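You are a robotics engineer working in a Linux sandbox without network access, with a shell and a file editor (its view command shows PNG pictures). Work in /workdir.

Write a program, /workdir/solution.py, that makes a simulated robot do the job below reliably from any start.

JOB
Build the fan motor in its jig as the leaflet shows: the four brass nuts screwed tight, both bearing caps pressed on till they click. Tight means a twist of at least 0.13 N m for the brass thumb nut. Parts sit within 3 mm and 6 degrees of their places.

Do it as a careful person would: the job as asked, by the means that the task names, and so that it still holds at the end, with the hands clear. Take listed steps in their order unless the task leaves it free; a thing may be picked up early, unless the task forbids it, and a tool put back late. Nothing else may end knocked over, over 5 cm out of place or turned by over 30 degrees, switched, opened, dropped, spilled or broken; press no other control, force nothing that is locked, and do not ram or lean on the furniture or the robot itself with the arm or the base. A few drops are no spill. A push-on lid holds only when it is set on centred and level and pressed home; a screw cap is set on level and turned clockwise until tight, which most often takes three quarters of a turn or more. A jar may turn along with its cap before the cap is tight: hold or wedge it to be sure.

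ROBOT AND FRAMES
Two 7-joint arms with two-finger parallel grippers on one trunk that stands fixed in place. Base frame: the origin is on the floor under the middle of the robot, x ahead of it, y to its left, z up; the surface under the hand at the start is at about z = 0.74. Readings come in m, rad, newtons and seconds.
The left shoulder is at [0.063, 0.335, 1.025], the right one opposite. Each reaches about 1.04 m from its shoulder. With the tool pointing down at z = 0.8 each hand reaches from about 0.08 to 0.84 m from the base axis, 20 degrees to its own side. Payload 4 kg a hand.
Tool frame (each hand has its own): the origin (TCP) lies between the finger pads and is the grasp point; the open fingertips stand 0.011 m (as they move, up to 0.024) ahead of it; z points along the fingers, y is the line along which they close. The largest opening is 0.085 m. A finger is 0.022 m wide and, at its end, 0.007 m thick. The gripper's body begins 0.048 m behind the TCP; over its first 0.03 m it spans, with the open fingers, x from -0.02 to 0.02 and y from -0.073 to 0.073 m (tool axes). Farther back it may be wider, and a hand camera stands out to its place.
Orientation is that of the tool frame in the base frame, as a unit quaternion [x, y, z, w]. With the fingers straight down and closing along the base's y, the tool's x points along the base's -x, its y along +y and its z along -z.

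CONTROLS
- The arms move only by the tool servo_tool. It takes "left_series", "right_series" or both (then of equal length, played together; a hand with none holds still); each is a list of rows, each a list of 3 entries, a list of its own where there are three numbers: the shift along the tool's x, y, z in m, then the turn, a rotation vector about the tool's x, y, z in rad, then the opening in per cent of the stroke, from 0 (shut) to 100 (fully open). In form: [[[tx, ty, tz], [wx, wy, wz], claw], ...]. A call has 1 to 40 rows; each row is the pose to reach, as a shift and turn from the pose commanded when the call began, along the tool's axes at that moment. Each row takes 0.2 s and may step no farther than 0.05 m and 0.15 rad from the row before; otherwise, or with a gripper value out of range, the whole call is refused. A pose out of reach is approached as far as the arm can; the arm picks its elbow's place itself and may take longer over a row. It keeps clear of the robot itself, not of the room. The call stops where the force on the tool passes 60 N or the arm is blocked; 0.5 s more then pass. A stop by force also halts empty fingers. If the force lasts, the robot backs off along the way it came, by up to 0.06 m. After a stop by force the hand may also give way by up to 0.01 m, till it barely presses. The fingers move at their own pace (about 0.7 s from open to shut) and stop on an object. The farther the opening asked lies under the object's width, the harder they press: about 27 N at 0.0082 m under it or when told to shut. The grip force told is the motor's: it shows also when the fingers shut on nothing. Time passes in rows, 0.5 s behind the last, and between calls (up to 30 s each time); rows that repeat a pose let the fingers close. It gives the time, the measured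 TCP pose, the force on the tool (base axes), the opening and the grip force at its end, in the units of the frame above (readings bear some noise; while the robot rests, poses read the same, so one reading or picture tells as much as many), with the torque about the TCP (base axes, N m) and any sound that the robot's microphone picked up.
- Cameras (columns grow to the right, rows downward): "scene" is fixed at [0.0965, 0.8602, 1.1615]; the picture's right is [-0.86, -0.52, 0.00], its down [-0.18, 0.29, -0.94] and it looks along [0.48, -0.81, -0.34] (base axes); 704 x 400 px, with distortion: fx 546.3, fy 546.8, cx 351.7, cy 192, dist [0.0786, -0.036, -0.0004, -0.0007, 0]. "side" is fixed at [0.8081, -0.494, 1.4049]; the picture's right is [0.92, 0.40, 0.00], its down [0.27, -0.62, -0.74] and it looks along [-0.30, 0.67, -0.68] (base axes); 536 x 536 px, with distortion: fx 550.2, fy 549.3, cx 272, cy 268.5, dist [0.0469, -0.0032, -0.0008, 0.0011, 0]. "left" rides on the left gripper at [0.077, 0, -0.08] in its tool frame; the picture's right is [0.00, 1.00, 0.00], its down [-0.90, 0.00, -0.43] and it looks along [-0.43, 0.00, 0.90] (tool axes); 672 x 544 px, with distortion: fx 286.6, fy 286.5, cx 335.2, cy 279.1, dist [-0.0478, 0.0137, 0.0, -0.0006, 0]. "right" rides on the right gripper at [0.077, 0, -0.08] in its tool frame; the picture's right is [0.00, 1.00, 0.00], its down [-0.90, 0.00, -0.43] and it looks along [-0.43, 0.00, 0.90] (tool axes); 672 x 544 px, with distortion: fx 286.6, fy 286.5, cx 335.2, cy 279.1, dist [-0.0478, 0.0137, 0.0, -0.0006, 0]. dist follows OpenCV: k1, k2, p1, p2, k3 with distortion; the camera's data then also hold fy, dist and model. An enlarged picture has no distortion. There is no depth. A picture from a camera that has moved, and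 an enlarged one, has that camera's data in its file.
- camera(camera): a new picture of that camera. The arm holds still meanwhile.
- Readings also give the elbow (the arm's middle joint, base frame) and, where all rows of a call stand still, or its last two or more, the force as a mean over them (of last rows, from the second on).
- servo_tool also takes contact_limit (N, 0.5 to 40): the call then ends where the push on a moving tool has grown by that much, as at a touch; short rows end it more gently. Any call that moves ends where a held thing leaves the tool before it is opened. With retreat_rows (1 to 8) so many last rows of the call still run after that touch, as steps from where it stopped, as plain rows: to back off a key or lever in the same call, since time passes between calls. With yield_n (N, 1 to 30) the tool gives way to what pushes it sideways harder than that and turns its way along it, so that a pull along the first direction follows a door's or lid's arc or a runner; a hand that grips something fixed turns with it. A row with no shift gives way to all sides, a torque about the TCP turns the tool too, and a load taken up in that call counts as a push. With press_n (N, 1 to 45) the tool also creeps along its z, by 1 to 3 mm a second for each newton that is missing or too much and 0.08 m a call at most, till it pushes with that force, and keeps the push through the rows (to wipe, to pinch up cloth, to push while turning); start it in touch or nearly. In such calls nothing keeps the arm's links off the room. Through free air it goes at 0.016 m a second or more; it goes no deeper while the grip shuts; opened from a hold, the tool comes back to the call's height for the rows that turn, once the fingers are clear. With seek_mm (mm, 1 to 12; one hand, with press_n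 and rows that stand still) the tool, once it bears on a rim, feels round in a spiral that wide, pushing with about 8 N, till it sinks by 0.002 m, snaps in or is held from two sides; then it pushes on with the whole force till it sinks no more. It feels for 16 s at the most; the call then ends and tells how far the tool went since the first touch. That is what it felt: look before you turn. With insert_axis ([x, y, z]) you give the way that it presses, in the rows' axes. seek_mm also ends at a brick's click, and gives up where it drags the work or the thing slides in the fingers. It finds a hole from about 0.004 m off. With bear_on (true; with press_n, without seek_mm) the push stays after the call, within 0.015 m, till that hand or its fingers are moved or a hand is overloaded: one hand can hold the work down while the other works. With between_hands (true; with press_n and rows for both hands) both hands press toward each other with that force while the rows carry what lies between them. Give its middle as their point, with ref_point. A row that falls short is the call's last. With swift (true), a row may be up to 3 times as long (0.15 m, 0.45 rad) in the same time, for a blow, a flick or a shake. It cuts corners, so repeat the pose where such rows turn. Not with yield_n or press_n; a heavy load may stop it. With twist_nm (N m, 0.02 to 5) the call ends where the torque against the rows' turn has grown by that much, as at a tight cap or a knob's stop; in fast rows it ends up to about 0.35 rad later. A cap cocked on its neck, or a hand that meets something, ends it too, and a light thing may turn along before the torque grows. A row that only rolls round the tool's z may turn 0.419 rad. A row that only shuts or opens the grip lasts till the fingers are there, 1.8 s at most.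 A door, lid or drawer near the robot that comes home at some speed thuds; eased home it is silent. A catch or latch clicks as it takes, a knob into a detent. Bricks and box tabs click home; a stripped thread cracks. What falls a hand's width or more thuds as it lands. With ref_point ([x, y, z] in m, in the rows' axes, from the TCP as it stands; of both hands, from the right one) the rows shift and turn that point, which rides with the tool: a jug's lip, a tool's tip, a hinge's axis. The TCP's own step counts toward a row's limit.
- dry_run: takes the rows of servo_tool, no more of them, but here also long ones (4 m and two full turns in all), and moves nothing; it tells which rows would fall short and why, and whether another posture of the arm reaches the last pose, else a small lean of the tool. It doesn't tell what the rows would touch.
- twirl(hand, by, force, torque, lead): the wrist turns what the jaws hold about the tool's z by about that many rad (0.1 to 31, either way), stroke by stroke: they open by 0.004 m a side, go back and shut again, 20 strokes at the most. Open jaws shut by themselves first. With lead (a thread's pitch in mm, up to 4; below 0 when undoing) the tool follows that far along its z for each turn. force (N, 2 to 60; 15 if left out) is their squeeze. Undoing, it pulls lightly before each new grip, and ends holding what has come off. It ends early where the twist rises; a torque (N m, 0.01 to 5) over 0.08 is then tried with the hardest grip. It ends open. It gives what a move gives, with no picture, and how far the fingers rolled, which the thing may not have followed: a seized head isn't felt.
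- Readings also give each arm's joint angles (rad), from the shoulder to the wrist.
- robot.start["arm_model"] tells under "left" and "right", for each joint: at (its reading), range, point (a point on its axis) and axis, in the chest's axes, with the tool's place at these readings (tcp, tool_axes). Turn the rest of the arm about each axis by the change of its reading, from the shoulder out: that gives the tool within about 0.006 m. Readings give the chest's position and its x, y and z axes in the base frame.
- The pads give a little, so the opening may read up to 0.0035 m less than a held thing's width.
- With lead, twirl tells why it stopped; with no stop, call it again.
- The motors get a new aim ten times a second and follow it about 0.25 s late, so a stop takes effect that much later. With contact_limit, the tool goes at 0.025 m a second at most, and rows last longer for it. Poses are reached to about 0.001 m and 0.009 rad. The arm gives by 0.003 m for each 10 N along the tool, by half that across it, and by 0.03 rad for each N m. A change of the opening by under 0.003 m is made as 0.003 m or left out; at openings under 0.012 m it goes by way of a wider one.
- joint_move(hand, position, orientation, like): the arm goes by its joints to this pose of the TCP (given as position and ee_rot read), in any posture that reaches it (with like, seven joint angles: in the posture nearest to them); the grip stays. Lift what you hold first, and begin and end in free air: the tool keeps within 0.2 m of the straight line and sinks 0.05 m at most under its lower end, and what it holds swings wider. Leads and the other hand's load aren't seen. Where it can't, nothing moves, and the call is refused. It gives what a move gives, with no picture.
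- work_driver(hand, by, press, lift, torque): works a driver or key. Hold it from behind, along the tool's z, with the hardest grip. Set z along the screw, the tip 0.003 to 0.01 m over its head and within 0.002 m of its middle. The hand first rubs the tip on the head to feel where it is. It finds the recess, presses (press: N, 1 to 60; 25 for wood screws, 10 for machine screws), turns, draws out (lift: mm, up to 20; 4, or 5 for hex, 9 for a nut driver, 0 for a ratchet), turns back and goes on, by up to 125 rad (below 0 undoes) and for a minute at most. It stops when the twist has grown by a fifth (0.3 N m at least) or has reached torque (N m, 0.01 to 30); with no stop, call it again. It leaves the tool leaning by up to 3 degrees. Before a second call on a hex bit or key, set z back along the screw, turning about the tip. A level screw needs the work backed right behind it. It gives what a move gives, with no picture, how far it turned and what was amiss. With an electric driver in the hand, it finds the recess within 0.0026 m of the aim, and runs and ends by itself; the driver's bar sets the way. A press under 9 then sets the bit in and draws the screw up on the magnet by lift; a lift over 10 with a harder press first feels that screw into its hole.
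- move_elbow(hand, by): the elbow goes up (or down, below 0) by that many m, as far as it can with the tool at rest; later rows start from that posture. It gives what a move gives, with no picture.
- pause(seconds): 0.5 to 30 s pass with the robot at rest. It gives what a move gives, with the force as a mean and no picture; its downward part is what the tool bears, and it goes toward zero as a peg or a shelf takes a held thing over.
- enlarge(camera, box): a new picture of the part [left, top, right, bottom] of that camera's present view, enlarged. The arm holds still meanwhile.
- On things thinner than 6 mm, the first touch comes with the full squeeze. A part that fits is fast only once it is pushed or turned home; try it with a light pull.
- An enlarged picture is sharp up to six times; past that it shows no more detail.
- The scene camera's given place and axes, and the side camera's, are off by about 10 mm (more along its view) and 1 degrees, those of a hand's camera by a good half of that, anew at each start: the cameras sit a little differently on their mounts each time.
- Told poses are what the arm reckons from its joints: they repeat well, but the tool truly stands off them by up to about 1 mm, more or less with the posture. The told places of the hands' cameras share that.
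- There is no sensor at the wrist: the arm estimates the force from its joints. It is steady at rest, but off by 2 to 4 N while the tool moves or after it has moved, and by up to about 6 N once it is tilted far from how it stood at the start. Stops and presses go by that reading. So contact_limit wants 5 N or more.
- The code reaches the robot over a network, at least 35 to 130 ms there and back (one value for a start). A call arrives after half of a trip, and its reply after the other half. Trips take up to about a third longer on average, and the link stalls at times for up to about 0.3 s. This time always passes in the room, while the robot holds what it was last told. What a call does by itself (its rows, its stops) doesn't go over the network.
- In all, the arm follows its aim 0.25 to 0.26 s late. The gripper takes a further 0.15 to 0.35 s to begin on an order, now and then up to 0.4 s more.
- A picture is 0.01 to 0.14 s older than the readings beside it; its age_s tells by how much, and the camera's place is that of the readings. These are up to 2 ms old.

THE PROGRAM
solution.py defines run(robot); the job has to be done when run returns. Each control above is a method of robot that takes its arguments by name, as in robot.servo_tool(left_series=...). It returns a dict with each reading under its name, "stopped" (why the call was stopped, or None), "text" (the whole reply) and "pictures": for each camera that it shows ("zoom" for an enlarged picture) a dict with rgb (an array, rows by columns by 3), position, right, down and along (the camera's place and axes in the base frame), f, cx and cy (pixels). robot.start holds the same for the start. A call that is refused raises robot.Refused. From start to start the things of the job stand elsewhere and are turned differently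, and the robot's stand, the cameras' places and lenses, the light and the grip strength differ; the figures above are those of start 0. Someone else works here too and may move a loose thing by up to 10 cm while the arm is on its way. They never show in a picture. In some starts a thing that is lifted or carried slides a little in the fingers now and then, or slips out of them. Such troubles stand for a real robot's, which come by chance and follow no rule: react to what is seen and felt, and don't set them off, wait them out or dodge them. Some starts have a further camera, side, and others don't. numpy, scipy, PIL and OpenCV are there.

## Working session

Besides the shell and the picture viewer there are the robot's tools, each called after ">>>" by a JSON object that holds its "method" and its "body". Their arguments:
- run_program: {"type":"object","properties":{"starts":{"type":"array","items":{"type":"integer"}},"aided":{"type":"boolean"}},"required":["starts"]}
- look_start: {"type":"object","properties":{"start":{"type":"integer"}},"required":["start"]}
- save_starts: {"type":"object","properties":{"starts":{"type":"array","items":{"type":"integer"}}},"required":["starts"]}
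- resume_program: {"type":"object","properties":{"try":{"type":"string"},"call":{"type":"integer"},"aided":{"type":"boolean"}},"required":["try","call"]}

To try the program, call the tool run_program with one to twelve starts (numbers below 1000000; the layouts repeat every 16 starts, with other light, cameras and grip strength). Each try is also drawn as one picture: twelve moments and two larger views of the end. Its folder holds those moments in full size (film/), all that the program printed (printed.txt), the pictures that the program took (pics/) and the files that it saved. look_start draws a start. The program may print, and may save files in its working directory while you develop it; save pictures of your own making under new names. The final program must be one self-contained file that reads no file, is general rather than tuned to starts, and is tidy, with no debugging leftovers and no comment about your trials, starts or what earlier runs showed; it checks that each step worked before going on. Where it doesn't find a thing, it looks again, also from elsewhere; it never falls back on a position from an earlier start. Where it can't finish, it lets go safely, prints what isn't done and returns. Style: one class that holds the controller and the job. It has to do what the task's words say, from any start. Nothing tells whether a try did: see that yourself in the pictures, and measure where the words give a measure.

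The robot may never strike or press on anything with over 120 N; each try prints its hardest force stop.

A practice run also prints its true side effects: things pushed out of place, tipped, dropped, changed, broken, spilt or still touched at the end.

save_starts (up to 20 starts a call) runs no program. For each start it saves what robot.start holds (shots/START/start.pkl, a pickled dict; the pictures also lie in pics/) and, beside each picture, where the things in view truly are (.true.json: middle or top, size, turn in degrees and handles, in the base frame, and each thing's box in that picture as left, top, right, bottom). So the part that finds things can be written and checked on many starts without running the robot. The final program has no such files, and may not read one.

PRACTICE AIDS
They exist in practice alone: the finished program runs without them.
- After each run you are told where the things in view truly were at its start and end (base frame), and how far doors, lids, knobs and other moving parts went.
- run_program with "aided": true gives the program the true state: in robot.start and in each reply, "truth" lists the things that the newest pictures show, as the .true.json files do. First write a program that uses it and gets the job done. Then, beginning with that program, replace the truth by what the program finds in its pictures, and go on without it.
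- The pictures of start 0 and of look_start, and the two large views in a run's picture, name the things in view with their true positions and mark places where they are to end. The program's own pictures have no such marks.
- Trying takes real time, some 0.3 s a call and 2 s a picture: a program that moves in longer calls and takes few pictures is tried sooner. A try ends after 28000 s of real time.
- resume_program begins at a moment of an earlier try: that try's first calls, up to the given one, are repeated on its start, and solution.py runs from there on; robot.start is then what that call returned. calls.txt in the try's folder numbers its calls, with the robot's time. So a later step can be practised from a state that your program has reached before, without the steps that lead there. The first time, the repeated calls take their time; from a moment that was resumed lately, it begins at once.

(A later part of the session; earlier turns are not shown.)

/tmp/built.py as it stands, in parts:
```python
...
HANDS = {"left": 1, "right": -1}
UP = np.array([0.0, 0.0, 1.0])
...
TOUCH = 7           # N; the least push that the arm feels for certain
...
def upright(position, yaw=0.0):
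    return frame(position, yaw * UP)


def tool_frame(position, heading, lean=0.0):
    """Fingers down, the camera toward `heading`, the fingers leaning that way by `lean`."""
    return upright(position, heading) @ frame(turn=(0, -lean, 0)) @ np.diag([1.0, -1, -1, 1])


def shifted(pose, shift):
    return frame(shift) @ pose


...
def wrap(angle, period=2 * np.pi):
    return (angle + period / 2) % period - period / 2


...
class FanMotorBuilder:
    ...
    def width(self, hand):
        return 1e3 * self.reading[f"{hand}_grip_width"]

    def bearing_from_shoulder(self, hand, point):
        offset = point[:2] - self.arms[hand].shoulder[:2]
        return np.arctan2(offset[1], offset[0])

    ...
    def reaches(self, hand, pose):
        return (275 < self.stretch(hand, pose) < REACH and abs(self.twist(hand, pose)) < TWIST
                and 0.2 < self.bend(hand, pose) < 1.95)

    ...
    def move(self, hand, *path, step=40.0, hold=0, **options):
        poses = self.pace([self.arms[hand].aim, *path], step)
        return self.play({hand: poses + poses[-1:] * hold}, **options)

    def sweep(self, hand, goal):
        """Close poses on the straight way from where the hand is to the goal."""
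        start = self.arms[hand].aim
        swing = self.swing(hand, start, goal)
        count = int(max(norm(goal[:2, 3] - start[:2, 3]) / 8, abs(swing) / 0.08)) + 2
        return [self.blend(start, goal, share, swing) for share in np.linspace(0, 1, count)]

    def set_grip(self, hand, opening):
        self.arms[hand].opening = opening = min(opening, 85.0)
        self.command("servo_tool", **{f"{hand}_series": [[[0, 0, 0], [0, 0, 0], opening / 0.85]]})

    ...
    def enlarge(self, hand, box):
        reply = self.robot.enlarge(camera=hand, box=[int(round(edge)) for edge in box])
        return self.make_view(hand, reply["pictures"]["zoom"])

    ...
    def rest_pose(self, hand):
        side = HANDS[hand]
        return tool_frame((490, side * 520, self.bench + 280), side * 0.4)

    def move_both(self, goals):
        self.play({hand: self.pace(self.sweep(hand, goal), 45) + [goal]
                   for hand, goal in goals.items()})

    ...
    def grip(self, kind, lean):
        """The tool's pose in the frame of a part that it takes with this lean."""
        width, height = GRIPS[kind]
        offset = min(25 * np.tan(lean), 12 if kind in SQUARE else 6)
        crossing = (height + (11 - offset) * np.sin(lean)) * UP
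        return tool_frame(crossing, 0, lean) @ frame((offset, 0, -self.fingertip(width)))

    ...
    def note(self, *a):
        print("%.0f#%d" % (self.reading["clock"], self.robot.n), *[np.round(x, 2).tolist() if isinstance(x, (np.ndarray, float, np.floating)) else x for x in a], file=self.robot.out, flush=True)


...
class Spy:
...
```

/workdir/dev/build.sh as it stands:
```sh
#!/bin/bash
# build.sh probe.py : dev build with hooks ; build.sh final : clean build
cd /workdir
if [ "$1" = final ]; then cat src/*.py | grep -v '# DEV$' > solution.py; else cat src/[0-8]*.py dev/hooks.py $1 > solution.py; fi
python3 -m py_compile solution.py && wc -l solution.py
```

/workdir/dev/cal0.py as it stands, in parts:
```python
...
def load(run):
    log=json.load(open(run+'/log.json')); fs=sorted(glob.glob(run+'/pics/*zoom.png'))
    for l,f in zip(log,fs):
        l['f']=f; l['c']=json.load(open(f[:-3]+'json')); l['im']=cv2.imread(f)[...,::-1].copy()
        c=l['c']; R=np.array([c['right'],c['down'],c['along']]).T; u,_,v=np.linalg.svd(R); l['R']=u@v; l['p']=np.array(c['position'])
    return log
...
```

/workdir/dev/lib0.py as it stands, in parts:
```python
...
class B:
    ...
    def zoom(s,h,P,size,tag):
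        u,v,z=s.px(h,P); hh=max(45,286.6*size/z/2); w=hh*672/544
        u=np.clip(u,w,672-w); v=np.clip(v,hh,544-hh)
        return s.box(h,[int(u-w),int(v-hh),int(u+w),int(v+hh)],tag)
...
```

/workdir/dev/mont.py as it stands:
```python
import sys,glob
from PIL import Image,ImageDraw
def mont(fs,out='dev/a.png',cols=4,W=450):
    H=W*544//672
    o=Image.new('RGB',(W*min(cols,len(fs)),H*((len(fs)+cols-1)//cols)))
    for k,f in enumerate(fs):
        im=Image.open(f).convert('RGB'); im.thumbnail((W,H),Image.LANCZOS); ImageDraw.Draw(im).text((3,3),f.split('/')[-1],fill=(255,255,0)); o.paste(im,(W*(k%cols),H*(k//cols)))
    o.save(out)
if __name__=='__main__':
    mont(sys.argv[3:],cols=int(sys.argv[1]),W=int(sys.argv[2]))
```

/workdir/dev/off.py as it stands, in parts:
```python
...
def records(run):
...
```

```bash
cd /workdir; cat dev/hooks.py dev/off.py dev/res.py dev/tr.py dev/pn.py dev/ed.py; ls runs; nproc; free -g; df -h /workdir
```

```text
    # DEV hooks
    def note(self, *a):
        print("%.0f#%d" % (self.reading["clock"], self.robot.n), *[np.round(x, 2).tolist() if isinstance(x, (np.ndarray, float, np.floating)) else x for x in a], file=self.robot.out, flush=True)


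import pickle, sys, traceback
class Spy:
    def __init__(s, robot):
        s.r = robot; s.start = robot.start; s.Refused = robot.Refused; s.n = 0; s.b = None; s.big = {}
        s.out = open("log.txt", "w"); s.pk = open("log.pkl", "wb")
    def __getattr__(s, name):
        def f(**k):
            r = getattr(s.r, name)(**k); s.n += 1
            rec = dict(n=s.n, name=name, args=k, stack=[x.name for x in traceback.extract_stack()[-9:-1]],
                       reply={a: b for a, b in r.items() if a != "pictures"},
                       pics={c: {a: b for a, b in p.items() if a != "rgb"} for c, p in r["pictures"].items()})
            if s.b is not None:
                rec["state"] = {a: b for a, b in vars(s.b).items() if a not in ("robot", "arms", "reading", "views") and not (a in ("scenery", "mat") and s.big.get(a) is b)}
                s.big = dict(vars(s.b))
                rec["arms"] = {h: {a: b for a, b in vars(m).items() if a != "lens"} for h, m in s.b.arms.items()}
            pickle.dump(rec, s.pk); s.pk.flush()
            odd = {a: b for a, b in r.items() if not a.startswith(("left_", "right_", "chest")) and a not in ("text", "clock", "pictures", "truth", "taken") and b is not None and "joints allow" not in a}
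            if odd and name != "enlarge": print("   >#%d" % s.n, name, odd, file=s.out, flush=True)
            return r
        return f
# offline helpers: load builder code + a run's log
import sys,glob,json,pickle,numpy as np,cv2,types
np.set_printoptions(precision=2,suppress=True,linewidth=200)
src=''.join(open(f).read() for f in sorted(glob.glob('/workdir/src/[0-8]*.py')))+open('/workdir/dev/hooks.py').read()
open('/tmp/built.py','w').write(src); exec(compile(src,'/tmp/built.py','exec'),globals())
def builder(start=0):
    st=pickle.load(open(f'/workdir/shots/{start%16}/start.pkl','rb'))
    return FanMotorBuilder(types.SimpleNamespace(start=st,n=0,out=sys.stdout))
def pic(f):
    p=json.load(open(f[:-3]+'json')); p['rgb']=cv2.imread(f)[...,::-1].copy(); return p
def records(run):
    out=[]; f=open(run+'/log.pkl','rb')
    while True:
        try: out.append(pickle.load(f))
        except Exception: break
    fs=iter(sorted(glob.glob(run+'/pics/*zoom.png'),key=lambda s:int(s.split('/')[-1].split('_')[0]))); last=None; big={}
    for r in out:
        if 'clock' in r['reply']: last=r['reply']
        r['reading']=last
        for k in ('scenery','mat'):
            if k in r.get('state',{}): big[k]=r['state'][k]
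        if 'state' in r: r['state'].update(big)
        if r['name']=='enlarge': r['file']=next(fs,None)
    return out
def restore(b,r):
    for h,d in r['arms'].items(): vars(b.arms[h]).update(d)
    vars(b).update(r['state'])
    if r['reading']: b.reading=r['reading']
def view_of(b,r,keep=False):
    if not keep: restore(b,r)
    elif r['reading']: b.reading=r['reading']
    return b.make_view(r['args']['camera'],pic(r['file']))
def draw(b,v,items,k=2,crop=None,screens=()):
    im=cv2.resize(v.rgb,None,fx=k,fy=k,interpolation=cv2.INTER_CUBIC).clip(0,255).astype('u1'); allp=[]
    for kind,pose in items:
        e=b.visible_edges(v,kind,pose,[s for s in screens if s[1] is not pose])
        if len(e)==0: continue
        px,n=b.edge_pixels(v,pose,e); o,w=b.match(v,px,n,1.5); allp.append(px)
        for p,ok in zip(px,(w>0)&(abs(o)<1.2)): cv2.circle(im,tuple(int(x) for x in np.rint(((p+.5)*k-.5)*16)),14,(0,255,0) if ok else (255,0,255),-1,cv2.LINE_AA,4)
    if crop and allp:
        a=np.vstack(allp)*k; c=(a.min(0)+a.max(0))/2; h=np.ptp(a,axis=0).max()/2+10*k
        im=cv2.resize(cv2.getRectSubPix(im,(int(2*h),int(2*h)),tuple(map(float,c))),(crop,crop),interpolation=cv2.INTER_AREA)
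    return im
def sheet(ims,cols,out='/workdir/dev/a.png',labels=None):
    ims=[np.ascontiguousarray(i) for i in ims]
    for i,l in zip(ims,labels or []): cv2.putText(i,str(l),(3,14),0,.45,(255,255,0),1,cv2.LINE_AA)
    while len(ims)%cols: ims.append(np.zeros_like(ims[0]))
    cv2.imwrite(out,np.vstack([np.hstack(ims[i:i+cols]) for i in range(0,len(ims),cols)])[...,::-1])
# res.py RUN N probe.py : build solution.py that resumes after call N with the builder's state
from off import *
import base64,zlib,os
run='runs/'+sys.argv[1]; R=records(run); n=int(sys.argv[2]); r=R[min(n,len(R)-1)]
lens={h:{k:v for k,v in json.load(open(f'{run}/pics/000_{h}.json')).items()} for h in HANDS}
blob=base64.b64encode(zlib.compress(pickle.dumps((r['state'],r['arms'],lens,R[n-1]['reading'])))).decode()
open('/tmp/probe.py','w').write(f'''
import base64,zlib
def resumed(robot):
    state,arms,lens,reading=pickle.loads(zlib.decompress(base64.b64decode("{blob}")))
    robot=Spy(robot); b=robot.b=FanMotorBuilder.__new__(FanMotorBuilder); b.scenery=np.zeros((0,3)); vars(b).update(state); b.robot=robot; b.reading=reading
    b.arms={{h:Record(**arms[h],lens=dict(lens[h],rgb=np.zeros((544,672,3)))) for h in HANDS}}
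    for h in HANDS: b.arms[h].aim=b.tool(h)
    return b
'''+open(sys.argv[3]).read())
os.system('dev/build.sh /tmp/probe.py')
# tr.py run name from to : truth of a thing per call
from off import *
R=records('runs/'+sys.argv[1])
for r in R[int(sys.argv[3])-1:int(sys.argv[4])]:
    h=[h for h in HANDS if h+'_series' in r['args'] or h in (r['args'].get('camera'),r['args'].get('hand'))]; h=h[0] if h else 'left'; g=r['reading']
    ts=sorted([t for t in r['reply'].get('truth',[]) if sys.argv[2] in t['name']],key=lambda t:norm(np.array(t['centre'])-g[h+'_position']))[:1]
    print(r['n'],g['clock'],r['name'],r.get('file','')[-12:],g[h+'_position'],g[h+'_grip_width'],g[h+'_ft_force'],[(t['centre'],t['yaw'],t['tilt'],t['foot_top_z']) for t in ts])
# pn.py run cols W n... : pictures by call number
from off import *
from mont import mont
R=records('runs/'+sys.argv[1]); mont([R[int(n)-1]['file'] for n in sys.argv[4:]],cols=int(sys.argv[2]),W=int(sys.argv[3]))
def sub(f,a,b,n=1):
    f='/workdir/'+f; s=open(f).read(); assert a in s,(f,a); open(f,'w').write(s.replace(a,b) if n==0 else s.replace(a,b,n))
002_start0
003_start0
004_start0
005_start0
006_start0
006_start14
006_start7
007_start0
007_start1
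007_start10
008_start10
009_start10
009_start8
010_start10
010_start15
010_start8
011_start8
012_start8
013_start8
014_start8
015_start16
015_start19
015_start20
015_start23
015_start24
015_start26
016_start17
016_start18
016_start20
016_start21
016_start22
016_start25
016_start27
016_start28
016_start29
016_start30
016_start31
016_start39
2
               total        used        free      shared  buff/cache   available
Mem:               3           0           3           0           0           3
Swap:              0           0           0
Filesystem      Size  Used Avail Use% Mounted on
/dev/vda        252G  1.8G   80G   3% /
```

View /workdir/start0/pics/000_side.png

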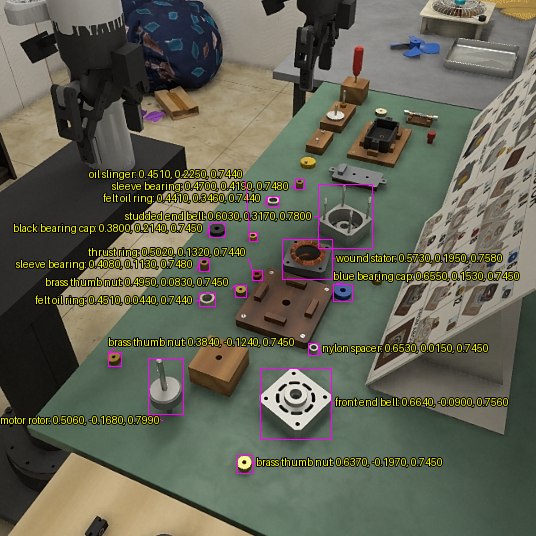

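```bash
cd /workdir; for r in runs/009* runs/010* runs/015* runs/016*; do echo -n "$(basename $r): "; grep -h -e 'gripped felt' -e relaxed $r/log.txt | sed -E 's/^[0-9]+#[0-9]+ +//; s/gripped felt ring/G/; s/relaxed/R/' | tr '\n' ';'; echo; done; python3 - <<'E'
import json,glob
t=json.load(open(glob.glob('/workdir/shots/0/pics/*side*true.json')[0]))
print(json.dumps(t)[:1800])
E
```

```text
009_start10: G 24.7 1.2;
009_start8: G 25.2 0.7;
010_start10: G 24.7 1.3;
010_start15: G 25.2 1.7;
010_start8: G 25.2 1.0;
015_start16: G 25.2 1.2;G 24.9 0.6;
015_start19: G 25.3 1.1;G 24.8 0.9;
015_start20: G 24.9 0.0;G 25.3 0.9;
015_start23: G 25.2 1.0;
015_start24: G 24.8 1.5;
015_start26: G 24.8 0.9;
016_start17: G 22.2 3.2;G 22.6 2.9;R 25.7 0.0;G 22.6 4.1;R 25.7 0.0;
016_start18: G 21.6 6.9;G 22.4 4.5;R 25.2 0.1;G 21.6 5.3;R 24.4 0.0;
016_start20: G 22.4 4.0;R 25.3 0.0;G 22.8 3.1;G 22.0 4.8;R 24.9 0.0;
016_start21: G 23.6 2.4;R 23.9 0.1;G 23.6 0.3;G 23.9 1.7;G 22.0 4.7;R 24.5 0.0;
016_start22: G 22.5 5.7;R 24.8 0.1;G 22.0 6.1;G 22.0 3.8;R 24.8 0.0;
016_start25: G 22.8 3.8;R 25.6 0.1;G 22.4 4.7;R 25.2 0.0;
016_start27: G 22.5 3.5;R 25.2 0.0;
016_start28: G 22.4 4.3;R 25.2 0.0;G 22.7 2.8;R 25.5 0.0;
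016_start29: 
016_start30: G 22.3 4.2;R 25.2 0.0;
016_start31: G 22.4 4.7;R 25.2 0.1;G 22.1 5.0;R 24.9 0.1;
016_start39: G 22.0 3.5;G 22.4 2.8;G 22.4 3.5;G 22.4 3.0;G 22.4 2.6;
{"time_s": 0.0, "things": [{"name": "studded end bell", "centre": [0.603, 0.317, 0.78], "size": [0.076, 0.076, 0.08], "yaw": 72.0, "tilt": 0, "foot_top_z": [0.74, 0.82], "box": [318, 184, 372, 248]}, {"name": "front end bell", "centre": [0.664, -0.09, 0.756], "size": [0.076, 0.076, 0.033], "yaw": 160.0, "tilt": 0, "foot_top_z": [0.74, 0.773], "box": [260, 368, 331, 439]}, {"name": "sleeve bearing", "centre": [0.47, 0.419, 0.748], "size": [0.016, 0.016, 0.017], "yaw": 164.0, "tilt": 0, "foot_top_z": [0.74, 0.757], "box": [295, 179, 304, 189]}, {"name": "felt oil ring", "centre": [0.441, 0.346, 0.744], "size": [0.026, 0.026, 0.008], "yaw": -23.0, "tilt": 0, "foot_top_z": [0.74, 0.748], "box": [267, 196, 279, 206]}, {"name": "sleeve bearing", "centre": [0.408, 0.113, 0.748], "size": [0.016, 0.016, 0.017], "yaw": 24.0, "tilt": 0, "foot_top_z": [0.74, 0.757], "box": [199, 259, 209, 271]}, {"name": "felt oil ring", "centre": [0.451, 0.044, 0.744], "size": [0.026, 0.026, 0.008], "yaw": 92.0, "tilt": 0, "foot_top_z": [0.74, 0.748], "box": [199, 293, 215, 306]}, {"name": "wound stator", "centre": [0.573, 0.195, 0.758], "size": [0.076, 0.076, 0.036], "yaw": -82.0, "tilt": 0, "foot_top_z": [0.74, 0.776], "box": [282, 239, 332, 279]}, {"name": "motor rotor", "centre": [0.506, -0.168, 0.799], "size": [0.044, 0.044, 0.118], "yaw": -69.0, "tilt": 0, "foot_top_z": [0.74, 0.858], "box": [148, 358, 183, 414]}, {"name": "nylon spacer", "centre": [0.653, 0.015, 0.745], "size": [0.014, 0.014, 0.01], "yaw": -45.0, "tilt": 0, "foot_top_z": [0.74, 0.75], "box": [308, 343, 318, 355]}, {"name": "thrust ring", "centre": [0.502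, 0.132, 0.744], "size": [0.018, 0.018, 0.007], "yaw": 68.0, "tilt": 0, "foot_top_z": [0.74, 0.747], "box": [252, 270, 262, 280]}, {"name": "oil slinger", "centre": [0.451, 
```

```bash
cd /workdir; cat > dev/p5.py <<'E'
def run(robot):
    robot=Spy(robot); b=robot.b=FanMotorBuilder(robot)
    try:
        felts=[t for t in robot.start['truth'] if 'felt' in t['name']]
        best=None
        for t in felts:
            others=min(norm(np.array(o['centre'][:2])-t['centre'][:2])-o['size'][0]/2 for o in robot.start['truth'] if o is not t)
            for h in HANDS:
                p=1e3*np.array(t['centre']); pose=tool_frame(p+20*UP,b.bearing_from_shoulder(h,p))
                if b.reaches(h,shifted(pose,60*UP)) and (best is None or others>best[0]): best=(others,t,h)
        _,t,h=best; o,=set(HANDS)-{h}; arm=b.arms[h]
        b.move_both({o:b.rest_pose(o)})
        p=1e3*np.array(t['centre']); p[2]=740.3; out=b.bearing_from_shoulder(h,p)
        arm.opening=33
        b.move(h,*b.sweep(h,tool_frame(p+200*UP,out)))
        for opening in (24.3,23.8,23.3,22.8):
            for dy in (0,0.4,0.8,-0.4):
                tool=upright(p,out+dy)@b.grip('felt ring',0)
                arm.opening=33
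                b.move(h,shifted(tool,25*UP),hold=1)
                b.move(h,tool,step=5,contact_limit=TOUCH)
                b.set_grip(h,opening); w0,f0=b.width(h),b.reading[h+'_grasp_force']
                b.move(h,shifted(tool,12*UP),step=6,hold=1); w1,f1=b.width(h),b.reading[h+'_grasp_force']
                b.move(h,shifted(tool,60*UP),shifted(tool,(30,30,60)),shifted(tool,20*UP),step=30,hold=1); w2,f2=b.width(h),b.reading[h+'_grasp_force']
                r=robot.enlarge(camera=h,box=[275,330,395,427])
                tt=min([x for x in r['truth'] if 'felt' in x['name']],key=lambda x:norm(1e3*np.array(x['centre'])-p))
                b.note('FELT',opening,dy,w0,f0,w1,f1,w2,f2,tt['centre'],round(float(np.degrees(wrap(np.radians(tt['yaw'])-out-dy,np.pi)))),tt['tilt'],tt['size'])
                b.move(h,tool,step=5,contact_limit=TOUCH)
                b.set_grip(h,33)
                b.move(h,shifted(tool,25*UP),hold=1)
    except Exception: b.note("CRASH",traceback.format_exc())
E
dev/build.sh dev/p5.py
```

```text
1364 solution.py
```

>>> {"method": "run_program", "body": {"starts": [20,21,18,39], "aided": true}}

```text
start 20: the program ran to its end; ended at 212 s after 146 calls; force stops 0; side effects: none; picture: runs/017_start20/film.png
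truly, at the start (base frame, m): studded end bell middle [0.699, 0.011, 0.78], turned 15.0 degrees; front end bell middle [0.64, -0.396, 0.756], turned 11.0 degrees; sleeve bearing middle [0.535, -0.13, 0.748], turned 113.0 degrees; felt oil ring middle [0.53, 0.005, 0.744], turned 51.0 degrees; sleeve bearing middle [0.704, 0.126, 0.748], turned 143.0 degrees; felt oil ring middle [0.666, -0.203, 0.744], turned 38.0 degrees; wound stator middle [0.481, 0.104, 0.758], turned -94.0 degrees; motor rotor middle [0.6, -0.16, 0.799], turned -93.0 degrees; nylon spacer middle [0.485, -0.103, 0.745], turned 144.0 degrees; thrust ring middle [0.619, 0.015, 0.744], turned -134.0 degrees; oil slinger middle [0.601, -0.059, 0.744], turned -75.0 degrees; blue bearing cap middle [0.719, 0.192, 0.745], turned 79.0 degrees; black bearing cap middle [0.733, -0.215, 0.745], turned 29.0 degrees; brass thumb nut middle [0.721, -0.416, 0.745], turned -122.0 degrees; brass thumb nut middle [0.756, -0.144, 0.745], turned 0.0 degrees; brass thumb nut middle [0.772, -0.075, 0.745], turned -110.0 degrees
truly, at the end (base frame, m): studded end bell middle [0.699, 0.011, 0.78], turned 15.0 degrees; front end bell middle [0.64, -0.396, 0.756], turned 11.0 degrees; sleeve bearing middle [0.535, -0.13, 0.748], turned 113.0 degrees; felt oil ring middle [0.53, 0.006, 0.744], turned 48.0 degrees; sleeve bearing middle [0.704, 0.126, 0.748], turned 143.0 degrees; felt oil ring middle [0.666, -0.203, 0.744], turned 38.0 degrees; wound stator middle [0.481, 0.104, 0.758], turned -94.0 degrees; motor rotor middle [0.6, -0.16, 0.799], turned -93.0 degrees; nylon spacer middle [0.485, -0.103, 0.745], turned 144.0 degrees; thrust ring middle [0.619, 0.015, 0.744], turned -134.0 degrees; oil slinger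 middle [0.601, -0.059, 0.744], turned -75.0 degrees; blue bearing cap middle [0.719, 0.192, 0.745], turned 79.0 degrees; black bearing cap middle [0.733, -0.215, 0.745], turned 29.0 degrees; brass thumb nut middle [0.721, -0.416, 0.745], turned -122.0 degrees; brass thumb nut middle [0.756, -0.144, 0.745], turned 0.0 degrees; brass thumb nut middle [0.772, -0.075, 0.745], turned -110.0 degrees

start 21: the program ran to its end; ended at 206 s after 146 calls; force stops 0; side effects: none; picture: runs/017_start21/film.png
truly, at the start (base frame, m): studded end bell middle [0.772, 0.169, 0.78], turned -26.0 degrees; front end bell middle [0.725, -0.155, 0.756], turned 165.0 degrees; sleeve bearing middle [0.612, 0.064, 0.748], turned 126.0 degrees; felt oil ring middle [0.547, -0.018, 0.744], turned -60.0 degrees; sleeve bearing middle [0.776, -0.049, 0.748], turned -27.0 degrees; felt oil ring middle [0.526, 0.076, 0.744], turned 114.0 degrees; wound stator middle [0.593, 0.21, 0.758], turned -77.0 degrees; motor rotor middle [0.623, -0.276, 0.799], turned -96.0 degrees; nylon spacer middle [0.436, 0.092, 0.745], turned -104.0 degrees; thrust ring middle [0.685, 0.282, 0.744], turned -118.0 degrees; oil slinger middle [0.519, 0.175, 0.744], turned -93.0 degrees; blue bearing cap middle [0.734, 0.326, 0.745], turned 140.0 degrees; black bearing cap middle [0.763, -0.315, 0.745], turned -163.0 degrees; brass thumb nut middle [0.546, -0.302, 0.745], turned -164.0 degrees; brass thumb nut middle [0.446, -0.053, 0.745], turned 21.0 degrees; brass thumb nut middle [0.519, -0.245, 0.745], turned 55.0 degrees
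truly, at the end (base frame, m): studded end bell middle [0.772, 0.169, 0.78], turned -26.0 degrees; front end bell middle [0.725, -0.155, 0.756], turned 165.0 degrees; sleeve bearing middle [0.612, 0.064, 0.748], turned 126.0 degrees; felt oil ring middle [0.546, -0.017, 0.744], turned -60.0 degrees; sleeve bearing middle [0.776, -0.049, 0.748], turned -27.0 degrees; felt oil ring middle [0.526, 0.076, 0.744], turned 114.0 degrees; wound stator middle [0.593, 0.21, 0.758], turned -77.0 degrees; motor rotor middle [0.623, -0.276, 0.799], turned -96.0 degrees; nylon spacer middle [0.436, 0.092, 0.745], turned -104.0 degrees; thrust ring middle [0.685, 0.282, 0.744], turned -118.0 degrees; oil slinger middle [0.519, 0.175, 0.744], turned -93.0 degrees; blue bearing cap middle [0.734, 0.326, 0.745], turned 140.0 degrees; black bearing cap middle [0.763, -0.315, 0.745], turned -163.0 degrees; brass thumb nut middle [0.546, -0.302, 0.745], turned -164.0 degrees; brass thumb nut middle [0.446, -0.053, 0.745], turned 21.0 degrees; brass thumb nut middle [0.519, -0.245, 0.745], turned 55.0 degrees

start 18: the program ran to its end; ended at 214 s after 146 calls; force stops 0; side effects: none; picture: runs/017_start18/film.png
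truly, at the start (base frame, m): studded end bell middle [0.723, 0.16, 0.78], turned 132.0 degrees; front end bell middle [0.71, -0.133, 0.756], turned 172.0 degrees; sleeve bearing middle [0.466, -0.097, 0.748], turned 96.0 degrees; felt oil ring middle [0.562, 0.105, 0.744], turned -94.0 degrees; sleeve bearing middle [0.488, 0.181, 0.748], turned -83.0 degrees; felt oil ring middle [0.617, -0.296, 0.744], turned 60.0 degrees; wound stator middle [0.455, 0.247, 0.758], turned -3.0 degrees; motor rotor middle [0.483, 0.125, 0.799], turned 16.0 degrees; nylon spacer middle [0.546, -0.034, 0.745], turned -73.0 degrees; thrust ring middle [0.623, 0.078, 0.744], turned 176.0 degrees; oil slinger middle [0.541, 0.198, 0.744], turned -2.0 degrees; blue bearing cap middle [0.586, 0.191, 0.745], turned -104.0 degrees; black bearing cap middle [0.519, 0.015, 0.745], turned 87.0 degrees; brass thumb nut middle [0.487, -0.177, 0.745], turned 109.0 degrees; brass thumb nut middle [0.592, -0.109, 0.745], turned 170.0 degrees; brass thumb nut middle [0.763, -0.014, 0.745], turned -8.0 degrees
truly, at the end (base frame, m): studded end bell middle [0.723, 0.16, 0.78], turned 132.0 degrees; front end bell middle [0.71, -0.133, 0.756], turned 172.0 degrees; sleeve bearing middle [0.466, -0.097, 0.748], turned 96.0 degrees; felt oil ring middle [0.562, 0.105, 0.744], turned -94.0 degrees; sleeve bearing middle [0.488, 0.181, 0.748], turned -83.0 degrees; felt oil ring middle [0.618, -0.297, 0.744], turned 55.0 degrees; wound stator middle [0.455, 0.247, 0.758], turned -3.0 degrees; motor rotor middle [0.483, 0.125, 0.799], turned 16.0 degrees; nylon spacer middle [0.546, -0.034, 0.745], turned -73.0 degrees; thrust ring middle [0.623, 0.078, 0.744], turned 176.0 degrees; oil slinger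 middle [0.541, 0.198, 0.744], turned -2.0 degrees; blue bearing cap middle [0.586, 0.191, 0.745], turned -104.0 degrees; black bearing cap middle [0.519, 0.015, 0.745], turned 87.0 degrees; brass thumb nut middle [0.487, -0.177, 0.745], turned 109.0 degrees; brass thumb nut middle [0.592, -0.109, 0.745], turned 170.0 degrees; brass thumb nut middle [0.763, -0.014, 0.745], turned -8.0 degrees

start 39: the program ran to its end; ended at 218 s after 146 calls; force stops 0; side effects: none; picture: runs/017_start39/film.png
truly, at the start (base frame, m): studded end bell middle [0.744, 0.1, 0.78], turned -103.0 degrees; front end bell middle [0.749, -0.363, 0.756], turned -156.0 degrees; sleeve bearing middle [0.76, -0.02, 0.748], turned 105.0 degrees; felt oil ring middle [0.674, -0.028, 0.744], turned -132.0 degrees; sleeve bearing middle [0.584, -0.151, 0.748], turned -28.0 degrees; felt oil ring middle [0.924, -0.354, 0.744], turned 160.0 degrees; wound stator middle [0.533, 0.025, 0.758], turned -159.0 degrees; motor rotor middle [0.509, -0.371, 0.799], turned -141.0 degrees; nylon spacer middle [0.817, 0.198, 0.745], turned -57.0 degrees; thrust ring middle [0.615, 0.059, 0.744], turned 26.0 degrees; oil slinger middle [0.674, 0.032, 0.744], turned 91.0 degrees; blue bearing cap middle [0.509, 0.191, 0.745], turned 65.0 degrees; black bearing cap middle [0.544, -0.224, 0.745], turned 93.0 degrees; brass thumb nut middle [0.608, -0.191, 0.745], turned 46.0 degrees; brass thumb nut middle [0.583, -0.104, 0.745], turned 143.0 degrees; brass thumb nut middle [0.715, -0.203, 0.745], turned 178.0 degrees
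truly, at the end (base frame, m): studded end bell middle [0.744, 0.1, 0.78], turned -103.0 degrees; front end bell middle [0.749, -0.363, 0.756], turned -156.0 degrees; sleeve bearing middle [0.76, -0.02, 0.748], turned 105.0 degrees; felt oil ring middle [0.673, -0.027, 0.744], turned -128.0 degrees; sleeve bearing middle [0.584, -0.151, 0.748], turned -28.0 degrees; felt oil ring middle [0.924, -0.354, 0.744], turned 160.0 degrees; wound stator middle [0.533, 0.025, 0.758], turned -159.0 degrees; motor rotor middle [0.509, -0.371, 0.799], turned -141.0 degrees; nylon spacer middle [0.817, 0.198, 0.745], turned -57.0 degrees; thrust ring middle [0.615, 0.059, 0.744], turned 26.0 degrees; oil slinger middle [0.607, 0.008, 0.744], turned 86.0 degrees; blue bearing cap middle [0.509, 0.191, 0.745], turned 65.0 degrees; black bearing cap middle [0.544, -0.224, 0.745], turned 93.0 degrees; brass thumb nut middle [0.608, -0.191, 0.745], turned 46.0 degrees; brass thumb nut middle [0.583, -0.104, 0.745], turned 143.0 degrees; brass thumb nut middle [0.715, -0.203, 0.745], turned 178.0 degrees
```

```bash
cd /workdir; for s in 20 21 18 39; do echo == $s; cut -d' ' -f3- runs/017_start$s/log.txt | cut -c1-150; done; cd dev; python3 - <<'E'
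from mont import mont
import glob
fs=sorted(glob.glob('/workdir/runs/017_start21/pics/*zoom.png'))
mont(fs,cols=4,W=300)
E
```

```text
== 20
24.3 0 25.3 0.6 24.9 0.7 24.9 1.3 [0.53, 0.006, 0.764] 86 0 [0.026, 0.026, 0.008]
24.3 0.4 24.3 1.4 24.3 1.2 24.3 1.0 [0.53, 0.006, 0.764] 63 0 [0.026, 0.026, 0.008]
24.3 0.8 24.9 2.1 24.9 1.2 24.9 1.5 [0.53, 0.006, 0.764] 40 0 [0.026, 0.026, 0.008]
24.3 -0.4 25.3 0.7 25.3 1.2 25.3 1.1 [0.529, 0.006, 0.764] -71 0 [0.026, 0.026, 0.008]
23.8 0 22.8 3.3 22.8 3.4 22.8 3.3 [0.531, 0.005, 0.764] 85 0 [0.026, 0.026, 0.008]
23.8 0.4 24.3 1.8 24.3 1.5 24.3 1.5 [0.531, 0.006, 0.764] 62 1 [0.026, 0.026, 0.008]
 >#59 servo_tool {'stopped': 'stopped in row 1 (left hand): the held thing left the tool; the commanded pose is now the measured one', 'stopped in row
23.8 0.8 27.2 0.0 24.3 0.5 24.3 0.9 [0.532, 0.006, 0.764] 42 0 [0.026, 0.026, 0.008]
23.8 -0.4 23.9 1.0 23.9 0.8 23.9 1.1 [0.53, 0.005, 0.764] -71 0 [0.026, 0.026, 0.008]
23.3 0 23.6 3.0 23.6 1.9 23.6 2.4 [0.531, 0.005, 0.764] 84 0 [0.026, 0.026, 0.008]
 >#87 servo_tool {'stopped': 'stopped in row 3 (left hand): the held thing left the tool; the commanded pose is now the measured one', 'stopped in row
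23.3 0.4 22.4 21.3 23.9 0.0 23.9 0.1 [0.53, 0.007, 0.744] 61 0 [0.026, 0.026, 0.008]
 >#90 servo_tool {'stopped': "stopped in row 4 (left hand): the force on the tool changed by as much as was asked; the commanded pose now lies on the 
23.3 0.8 23.6 2.1 23.6 1.9 23.6 2.2 [0.531, 0.006, 0.764] 40 1 [0.026, 0.026, 0.008]
23.3 -0.4 22.4 3.5 22.4 3.5 22.4 3.2 [0.53, 0.006, 0.764] -72 1 [0.026, 0.026, 0.008]
22.8 0 23.2 2.6 23.2 2.4 23.2 2.5 [0.53, 0.006, 0.764] 84 0 [0.026, 0.026, 0.008]
22.8 0.4 23.2 3.8 23.2 3.4 23.2 3.6 [0.529, 0.006, 0.764] 61 0 [0.026, 0.026, 0.008]
22.8 0.8 23.6 1.8 23.6 1.7 23.6 2.1 [0.529, 0.006, 0.764] 38 0 [0.026, 0.026, 0.008]
22.8 -0.4 23.2 1.9 23.2 2.6 23.2 1.4 [0.53, 0.006, 0.764] -74 0 [0.026, 0.026, 0.008]
== 21
 >#4 servo_tool {'stopped': "stopped in row 4 (left hand): the force on the tool changed by as much as was asked; the commanded pose now lies on the r
24.3 0 23.9 0.0 23.9 0.0 24.5 0.1 [0.547, -0.018, 0.744] -24 0 [0.026, 0.026, 0.008]
 >#9 servo_tool {'stopped': "stopped in row 4 (left hand): the force on the tool changed by as much as was asked; the commanded pose now lies on the r
24.3 0.4 24.5 1.3 24.8 1.6 24.8 0.9 [0.546, -0.017, 0.764] -47 0 [0.026, 0.026, 0.008]
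24.3 0.8 24.8 1.9 24.8 1.1 24.8 1.2 [0.546, -0.017, 0.764] -70 0 [0.026, 0.026, 0.008]
 >#31 servo_tool {'stopped': "stopped in row 4 (left hand): the force on the tool changed by as much as was asked; the commanded pose now lies on the 
24.3 -0.4 24.8 0.2 24.8 0.1 24.8 0.1 [0.546, -0.017, 0.744] -3 0 [0.026, 0.026, 0.008]
 >#36 servo_tool {'stopped': "stopped in row 3 (left hand): the force on the tool changed by as much as was asked; the commanded pose now lies on the 
 >#40 servo_tool {'stopped': "stopped in row 5 (left hand): the force on the tool changed by as much as was asked; the commanded pose now lies on the 
23.8 0 23.6 0.0 23.6 0.0 23.6 0.0 [0.546, -0.017, 0.744] -25 0 [0.026, 0.026, 0.008]
 >#45 servo_tool {'stopped': "stopped in row 4 (left hand): the force on the tool changed by as much as was asked; the commanded pose now lies on the 
23.8 0.4 24.5 1.3 23.9 1.2 23.9 0.9 [0.546, -0.017, 0.764] -46 0 [0.026, 0.026, 0.008]
23.8 0.8 24.5 1.1 24.5 1.2 24.5 1.5 [0.546, -0.018, 0.764] -70 0 [0.026, 0.026, 0.008]
 >#67 servo_tool {'stopped': "stopped in row 5 (left hand): the force on the tool changed by as much as was asked; the commanded pose now lies on the 
23.8 -0.4 24.5 0.4 24.5 0.0 24.5 0.1 [0.546, -0.018, 0.744] -2 0 [0.026, 0.026, 0.008]
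 >#72 servo_tool {'stopped': "stopped in row 3 (left hand): the force on the tool changed by as much as was asked; the commanded pose now lies on the 
 >#76 servo_tool {'stopped': "stopped in row 4 (left hand): the force on the tool changed by as much as was asked; the commanded pose now lies on the 
23.3 0 23.2 0.1 23.2 0.3 23.2 0.2 [0.546, -0.018, 0.744] -24 0 [0.026, 0.026, 0.008]
 >#81 servo_tool {'stopped': "stopped in row 4 (left hand): the force on the tool changed by as much as was asked; the commanded pose now lies on the 
23.3 0.4 23.6 1.6 23.6 1.3 23.6 1.1 [0.546, -0.017, 0.764] -47 0 [0.026, 0.026, 0.008]
 >#95 servo_tool {'stopped': 'stopped in row 1 (left hand): the held thing left the tool; the commanded pose is now the measured one', 'stopped in row
23.3 0.8 23.9 0.3 23.9 1.4 23.9 1.3 [0.547, -0.017, 0.764] -71 0 [0.026, 0.026, 0.008]
 >#103 servo_tool {'stopped': "stopped in row 5 (left hand): the force on the tool changed by as much as was asked; the commanded pose now lies on the
23.3 -0.4 23.6 0.2 23.6 0.1 23.6 0.0 [0.547, -0.018, 0.744] -3 0 [0.026, 0.026, 0.008]
 >#108 servo_tool {'stopped': "stopped in row 3 (left hand): the force on the tool changed by as much as was asked; the commanded pose now lies on the
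 >#112 servo_tool {'stopped': "stopped in row 4 (left hand): the force on the tool changed by as much as was asked; the commanded pose now lies on the
22.8 0 22.9 0.0 22.9 0.0 22.9 0.0 [0.547, -0.018, 0.744] -25 0 [0.026, 0.026, 0.008]
 >#117 servo_tool {'stopped': "stopped in row 4 (left hand): the force on the tool changed by as much as was asked; the commanded pose now lies on the
 >#122 servo_tool {'stopped': 'stopped in row 1 (left hand): the held thing left the tool; the commanded pose is now the measured one', 'stopped in ro
22.8 0.4 23.9 0.3 23.6 1.1 23.6 1.1 [0.546, -0.017, 0.764] -46 0 [0.026, 0.026, 0.008]
22.8 0.8 23.2 2.3 23.2 2.6 23.2 2.5 [0.546, -0.017, 0.764] -70 0 [0.026, 0.026, 0.008]
 >#139 servo_tool {'stopped': "stopped in row 5 (left hand): the force on the tool changed by as much as was asked; the commanded pose now lies on the
22.8 -0.4 23.2 0.3 22.9 0.0 23.2 0.1 [0.546, -0.017, 0.744] -2 0 [0.026, 0.026, 0.008]
 >#144 servo_tool {'stopped': "stopped in row 3 (left hand): the force on the tool changed by as much as was asked; the commanded pose now lies on the
== 18
24.3 0 24.4 1.1 24.4 1.6 24.4 1.6 [0.617, -0.296, 0.764] 56 1 [0.026, 0.026, 0.008]
24.3 0.4 24.8 1.2 24.8 0.9 24.8 0.9 [0.617, -0.296, 0.765] 34 0 [0.026, 0.026, 0.008]
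24.3 0.8 25.2 1.5 25.2 1.7 25.2 1.4 [0.617, -0.296, 0.765] 11 0 [0.026, 0.026, 0.008]
24.3 -0.4 24.4 1.4 24.4 1.6 24.4 1.0 [0.617, -0.296, 0.764] 78 0 [0.026, 0.026, 0.008]
 >#41 servo_tool {'stopped': 'stopped in row 1 (right hand): the held thing left the tool; the commanded pose is now the measured one', 'stopped in ro
23.8 0 24.4 0.5 24.4 1.2 24.4 1.5 [0.617, -0.296, 0.764] 54 0 [0.026, 0.026, 0.008]
 >#51 servo_tool {'stopped': 'stopped in row 2 (right hand): the held thing left the tool; the commanded pose is now the measured one', 'stopped in ro
23.8 0.4 20.4 23.7 24.0 0.2 24.0 0.1 [0.617, -0.296, 0.744] 32 0 [0.026, 0.026, 0.008]
 >#54 servo_tool {'stopped': "stopped in row 5 (right hand): the force on the tool changed by as much as was asked; the commanded pose now lies on the
23.8 0.8 24.4 1.2 24.4 1.0 24.4 0.8 [0.617, -0.296, 0.764] 10 1 [0.026, 0.026, 0.008]
23.8 -0.4 24.8 1.6 24.8 1.3 24.8 1.4 [0.617, -0.296, 0.764] 77 1 [0.026, 0.026, 0.008]
 >#78 servo_tool {'stopped': 'stopped in row 4 (right hand): the held thing left the tool; the commanded pose is now the measured one', 'stopped in ro
23.3 0 22.8 14.1 23.6 0.0 23.6 0.0 [0.616, -0.296, 0.744] 51 0 [0.026, 0.026, 0.008]
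 >#81 servo_tool {'stopped': "stopped in row 5 (right hand): the force on the tool changed by as much as was asked; the commanded pose now lies on the
23.3 0.4 23.2 3.2 23.2 3.0 23.2 3.4 [0.617, -0.296, 0.764] 28 0 [0.026, 0.026, 0.008]
23.3 0.8 23.6 2.1 23.6 1.9 23.6 2.1 [0.617, -0.296, 0.765] 6 1 [0.026, 0.026, 0.008]
23.3 -0.4 24.0 0.8 24.0 0.7 24.0 1.4 [0.617, -0.296, 0.763] 74 0 [0.026, 0.026, 0.008]
22.8 0 23.6 1.8 23.6 2.4 23.6 1.8 [0.618, -0.296, 0.764] 51 0 [0.026, 0.026, 0.008]
22.8 0.4 23.2 3.2 23.2 2.8 23.2 2.9 [0.618, -0.296, 0.765] 28 0 [0.026, 0.026, 0.008]
22.8 0.8 22.8 4.2 22.8 3.6 22.8 3.4 [0.618, -0.295, 0.764] 6 0 [0.026, 0.026, 0.008]
22.8 -0.4 23.2 1.9 23.2 2.1 23.2 1.5 [0.617, -0.297, 0.764] 74 0 [0.026, 0.026, 0.008]
== 39
 >#2 servo_tool {'left hand out of reach, approached as far as the arm can': 'row 20 (row 20: joint 4 at its end (1 is at the shoulder); short by 0.00
 >#4 servo_tool {'stopped': "stopped in row 5 (left hand): the force on the tool changed by as much as was asked; the commanded pose now lies on the r
24.3 0 23.9 0.0 23.9 0.0 23.9 0.0 [0.674, -0.028, 0.744] 78 0 [0.026, 0.026, 0.008]
 >#9 servo_tool {'stopped': "stopped in row 5 (left hand): the force on the tool changed by as much as was asked; the commanded pose now lies on the r
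 >#13 servo_tool {'stopped': "stopped in row 5 (left hand): the force on the tool changed by as much as was asked; the commanded pose now lies on the 
24.3 0.4 23.9 0.1 23.9 0.1 23.9 0.1 [0.674, -0.028, 0.744] 55 0 [0.026, 0.026, 0.008]
 >#18 servo_tool {'stopped': "stopped in row 4 (left hand): the force on the tool changed by as much as was asked; the commanded pose now lies on the 
 >#22 servo_tool {'stopped': "stopped in row 6 (left hand): the force on the tool changed by as much as was asked; the commanded pose now lies on the 
24.3 0.8 24.3 0.1 24.3 0.1 24.3 0.1 [0.674, -0.028, 0.744] 32 0 [0.026, 0.026, 0.008]
 >#27 servo_tool {'stopped': "stopped in row 4 (left hand): the force on the tool changed by as much as was asked; the commanded pose now lies on the 
24.3 -0.4 24.7 0.5 24.7 1.1 24.7 0.3 [0.674, -0.029, 0.764] -77 0 [0.026, 0.026, 0.008]
 >#40 servo_tool {'stopped': "stopped in row 5 (left hand): the force on the tool changed by as much as was asked; the commanded pose now lies on the 
23.8 0 23.9 0.0 23.9 0.0 23.9 0.1 [0.674, -0.028, 0.744] 80 0 [0.026, 0.026, 0.008]
 >#45 servo_tool {'stopped': "stopped in row 5 (left hand): the force on the tool changed by as much as was asked; the commanded pose now lies on the 
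 >#49 servo_tool {'stopped': "stopped in row 6 (left hand): the force on the tool changed by as much as was asked; the commanded pose now lies on the 
23.8 0.4 23.6 0.1 23.9 0.1 23.6 0.1 [0.674, -0.028, 0.744] 57 0 [0.026, 0.026, 0.008]
 >#54 servo_tool {'stopped': "stopped in row 5 (left hand): the force on the tool changed by as much as was asked; the commanded pose now lies on the 
 >#58 servo_tool {'stopped': "stopped in row 5 (left hand): the force on the tool changed by as much as was asked; the commanded pose now lies on the 
23.8 0.8 23.6 0.1 23.6 0.1 23.6 0.0 [0.674, -0.028, 0.744] 34 0 [0.026, 0.026, 0.008]
 >#63 servo_tool {'stopped': "stopped in row 5 (left hand): the force on the tool changed by as much as was asked; the commanded pose now lies on the 
23.8 -0.4 23.9 1.9 23.9 1.5 23.9 1.0 [0.674, -0.028, 0.763] -76 0 [0.026, 0.026, 0.008]
 >#76 servo_tool {'stopped': "stopped in row 5 (left hand): the force on the tool changed by as much as was asked; the commanded pose now lies on the 
23.3 0 22.8 0.2 22.8 0.0 22.8 0.1 [0.674, -0.028, 0.744] 81 0 [0.026, 0.026, 0.008]
 >#81 servo_tool {'stopped': "stopped in row 4 (left hand): the force on the tool changed by as much as was asked; the commanded pose now lies on the 
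 >#85 servo_tool {'stopped': "stopped in row 6 (left hand): the force on the tool changed by as much as was asked; the commanded pose now lies on the 
23.3 0.4 22.8 0.0 22.8 0.1 22.8 0.0 [0.674, -0.029, 0.744] 58 0 [0.026, 0.026, 0.008]
 >#90 servo_tool {'stopped': "stopped in row 4 (left hand): the force on the tool changed by as much as was asked; the commanded pose now lies on the 
 >#94 servo_tool {'stopped': "stopped in row 5 (left hand): the force on the tool changed by as much as was asked; the commanded pose now lies on the 
23.3 0.8 22.8 0.0 22.8 0.1 22.8 0.1 [0.674, -0.028, 0.744] 35 0 [0.026, 0.026, 0.008]
 >#99 servo_tool {'stopped': "stopped in row 4 (left hand): the force on the tool changed by as much as was asked; the commanded pose now lies on the 
 >#104 servo_tool {'stopped': 'stopped in row 1 (left hand): the held thing left the tool; the commanded pose is now the measured one', 'stopped in ro
 >#106 servo_tool {'stopped': 'stopped in row 2 (left hand): the held thing left the tool; the commanded pose is now the measured one', 'stopped in ro
23.3 -0.4 23.6 0.1 20.9 18.7 22.8 0.1 [0.674, -0.027, 0.744] -75 0 [0.026, 0.026, 0.008]
 >#108 servo_tool {'stopped': "stopped in row 7 (left hand): the force on the tool changed by as much as was asked; the commanded pose now lies on the
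 >#112 servo_tool {'stopped': "stopped in row 4 (left hand): the force on the tool changed by as much as was asked; the commanded pose now lies on the
22.8 0 22.4 0.1 22.4 0.0 22.4 0.1 [0.674, -0.027, 0.744] 82 0 [0.026, 0.026, 0.008]
 >#117 servo_tool {'stopped': "stopped in row 4 (left hand): the force on the tool changed by as much as was asked; the commanded pose now lies on the
 >#121 servo_tool {'stopped': "stopped in row 5 (left hand): the force on the tool changed by as much as was asked; the commanded pose now lies on the
22.8 0.4 23.2 0.1 23.2 0.0 23.2 0.0 [0.674, -0.026, 0.744] 59 0 [0.026, 0.026, 0.008]
 >#126 servo_tool {'stopped': "stopped in row 4 (left hand): the force on the tool changed by as much as was asked; the commanded pose now lies on the
 >#130 servo_tool {'stopped': "stopped in row 4 (left hand): the force on the tool changed by as much as was asked; the commanded pose now lies on the
22.8 0.8 23.2 0.0 23.2 0.0 23.2 0.0 [0.674, -0.027, 0.744] 36 0 [0.026, 0.026, 0.008]
 >#135 servo_tool {'stopped': "stopped in row 4 (left hand): the force on the tool changed by as much as was asked; the commanded pose now lies on the
22.8 -0.4 23.2 1.8 23.2 2.5 23.2 2.0 [0.673, -0.027, 0.764] -75 1 [0.026, 0.026, 0.008]Traceback (most recent call last):
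  File "<stdin>", line 4, in <module>
  File "/workdir/dev/mont.py", line 8, in mont
    o.save(out)
    ~~~~~~^^^^^
    fp = builtins.open(filename, "w+b")
FileNotFoundError: [Errno 2] No such file or directory: 'dev/a.png'
```

View /workdir/dev/a.png

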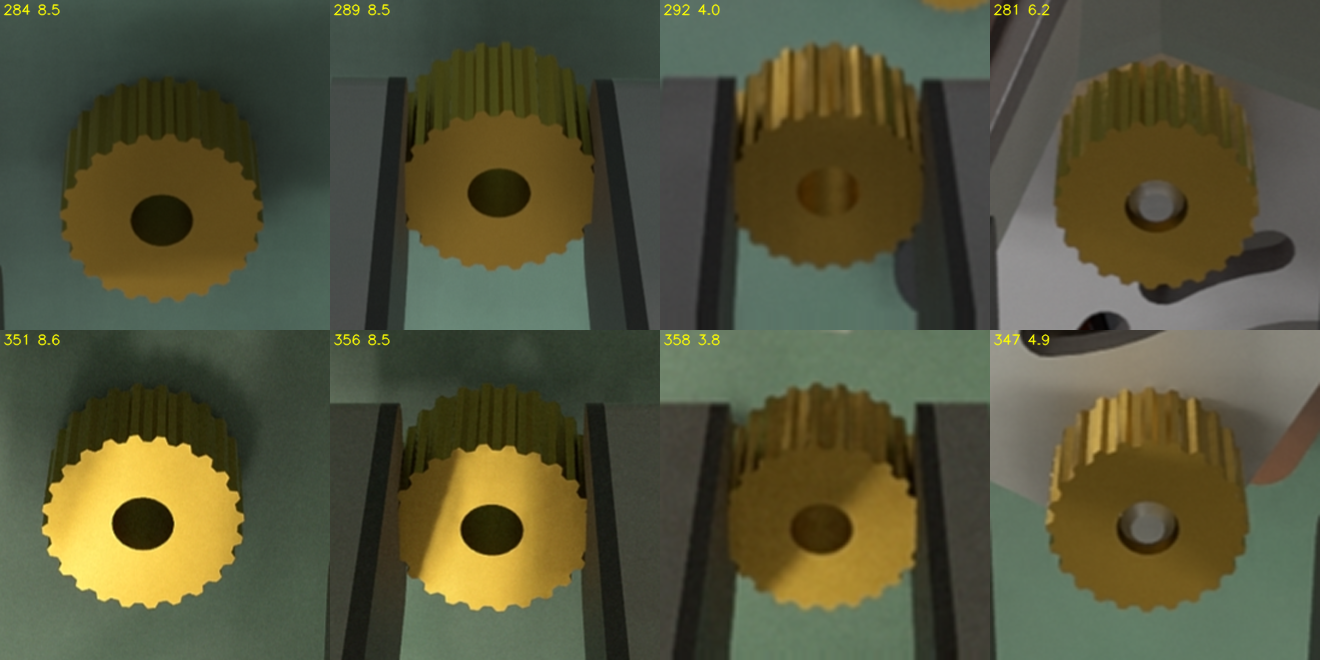

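```bash
cd /workdir; PYTHONPATH=dev python3 - <<'E'
from mont import mont
import glob
fs=sorted(glob.glob('/workdir/runs/017_start18/pics/*zoom.png'))
mont([fs[i] for i in (0,1,2,3,12,13,14,15)],cols=4,W=320)
from off import *
R=records('runs/017_start18')
for n in (41,50,77): print(R[n-1]['args'], R[n-1]['reading']['clock']-R[n-2]['reading']['clock']); print(R[n-1]['reply']['text'][:700])
print([round(R[i]['reading']['clock']-R[i-1]['reading']['clock'],2) for i in range(4,len(R),9)])
E
```

```text
Traceback (most recent call last):
  File "<stdin>", line 5, in <module>
  File "/workdir/dev/off.py", line 2, in <module>
    import sys,glob,json,pickle,numpy as np,cv2,types
ModuleNotFoundError: No module named 'cv2'
```

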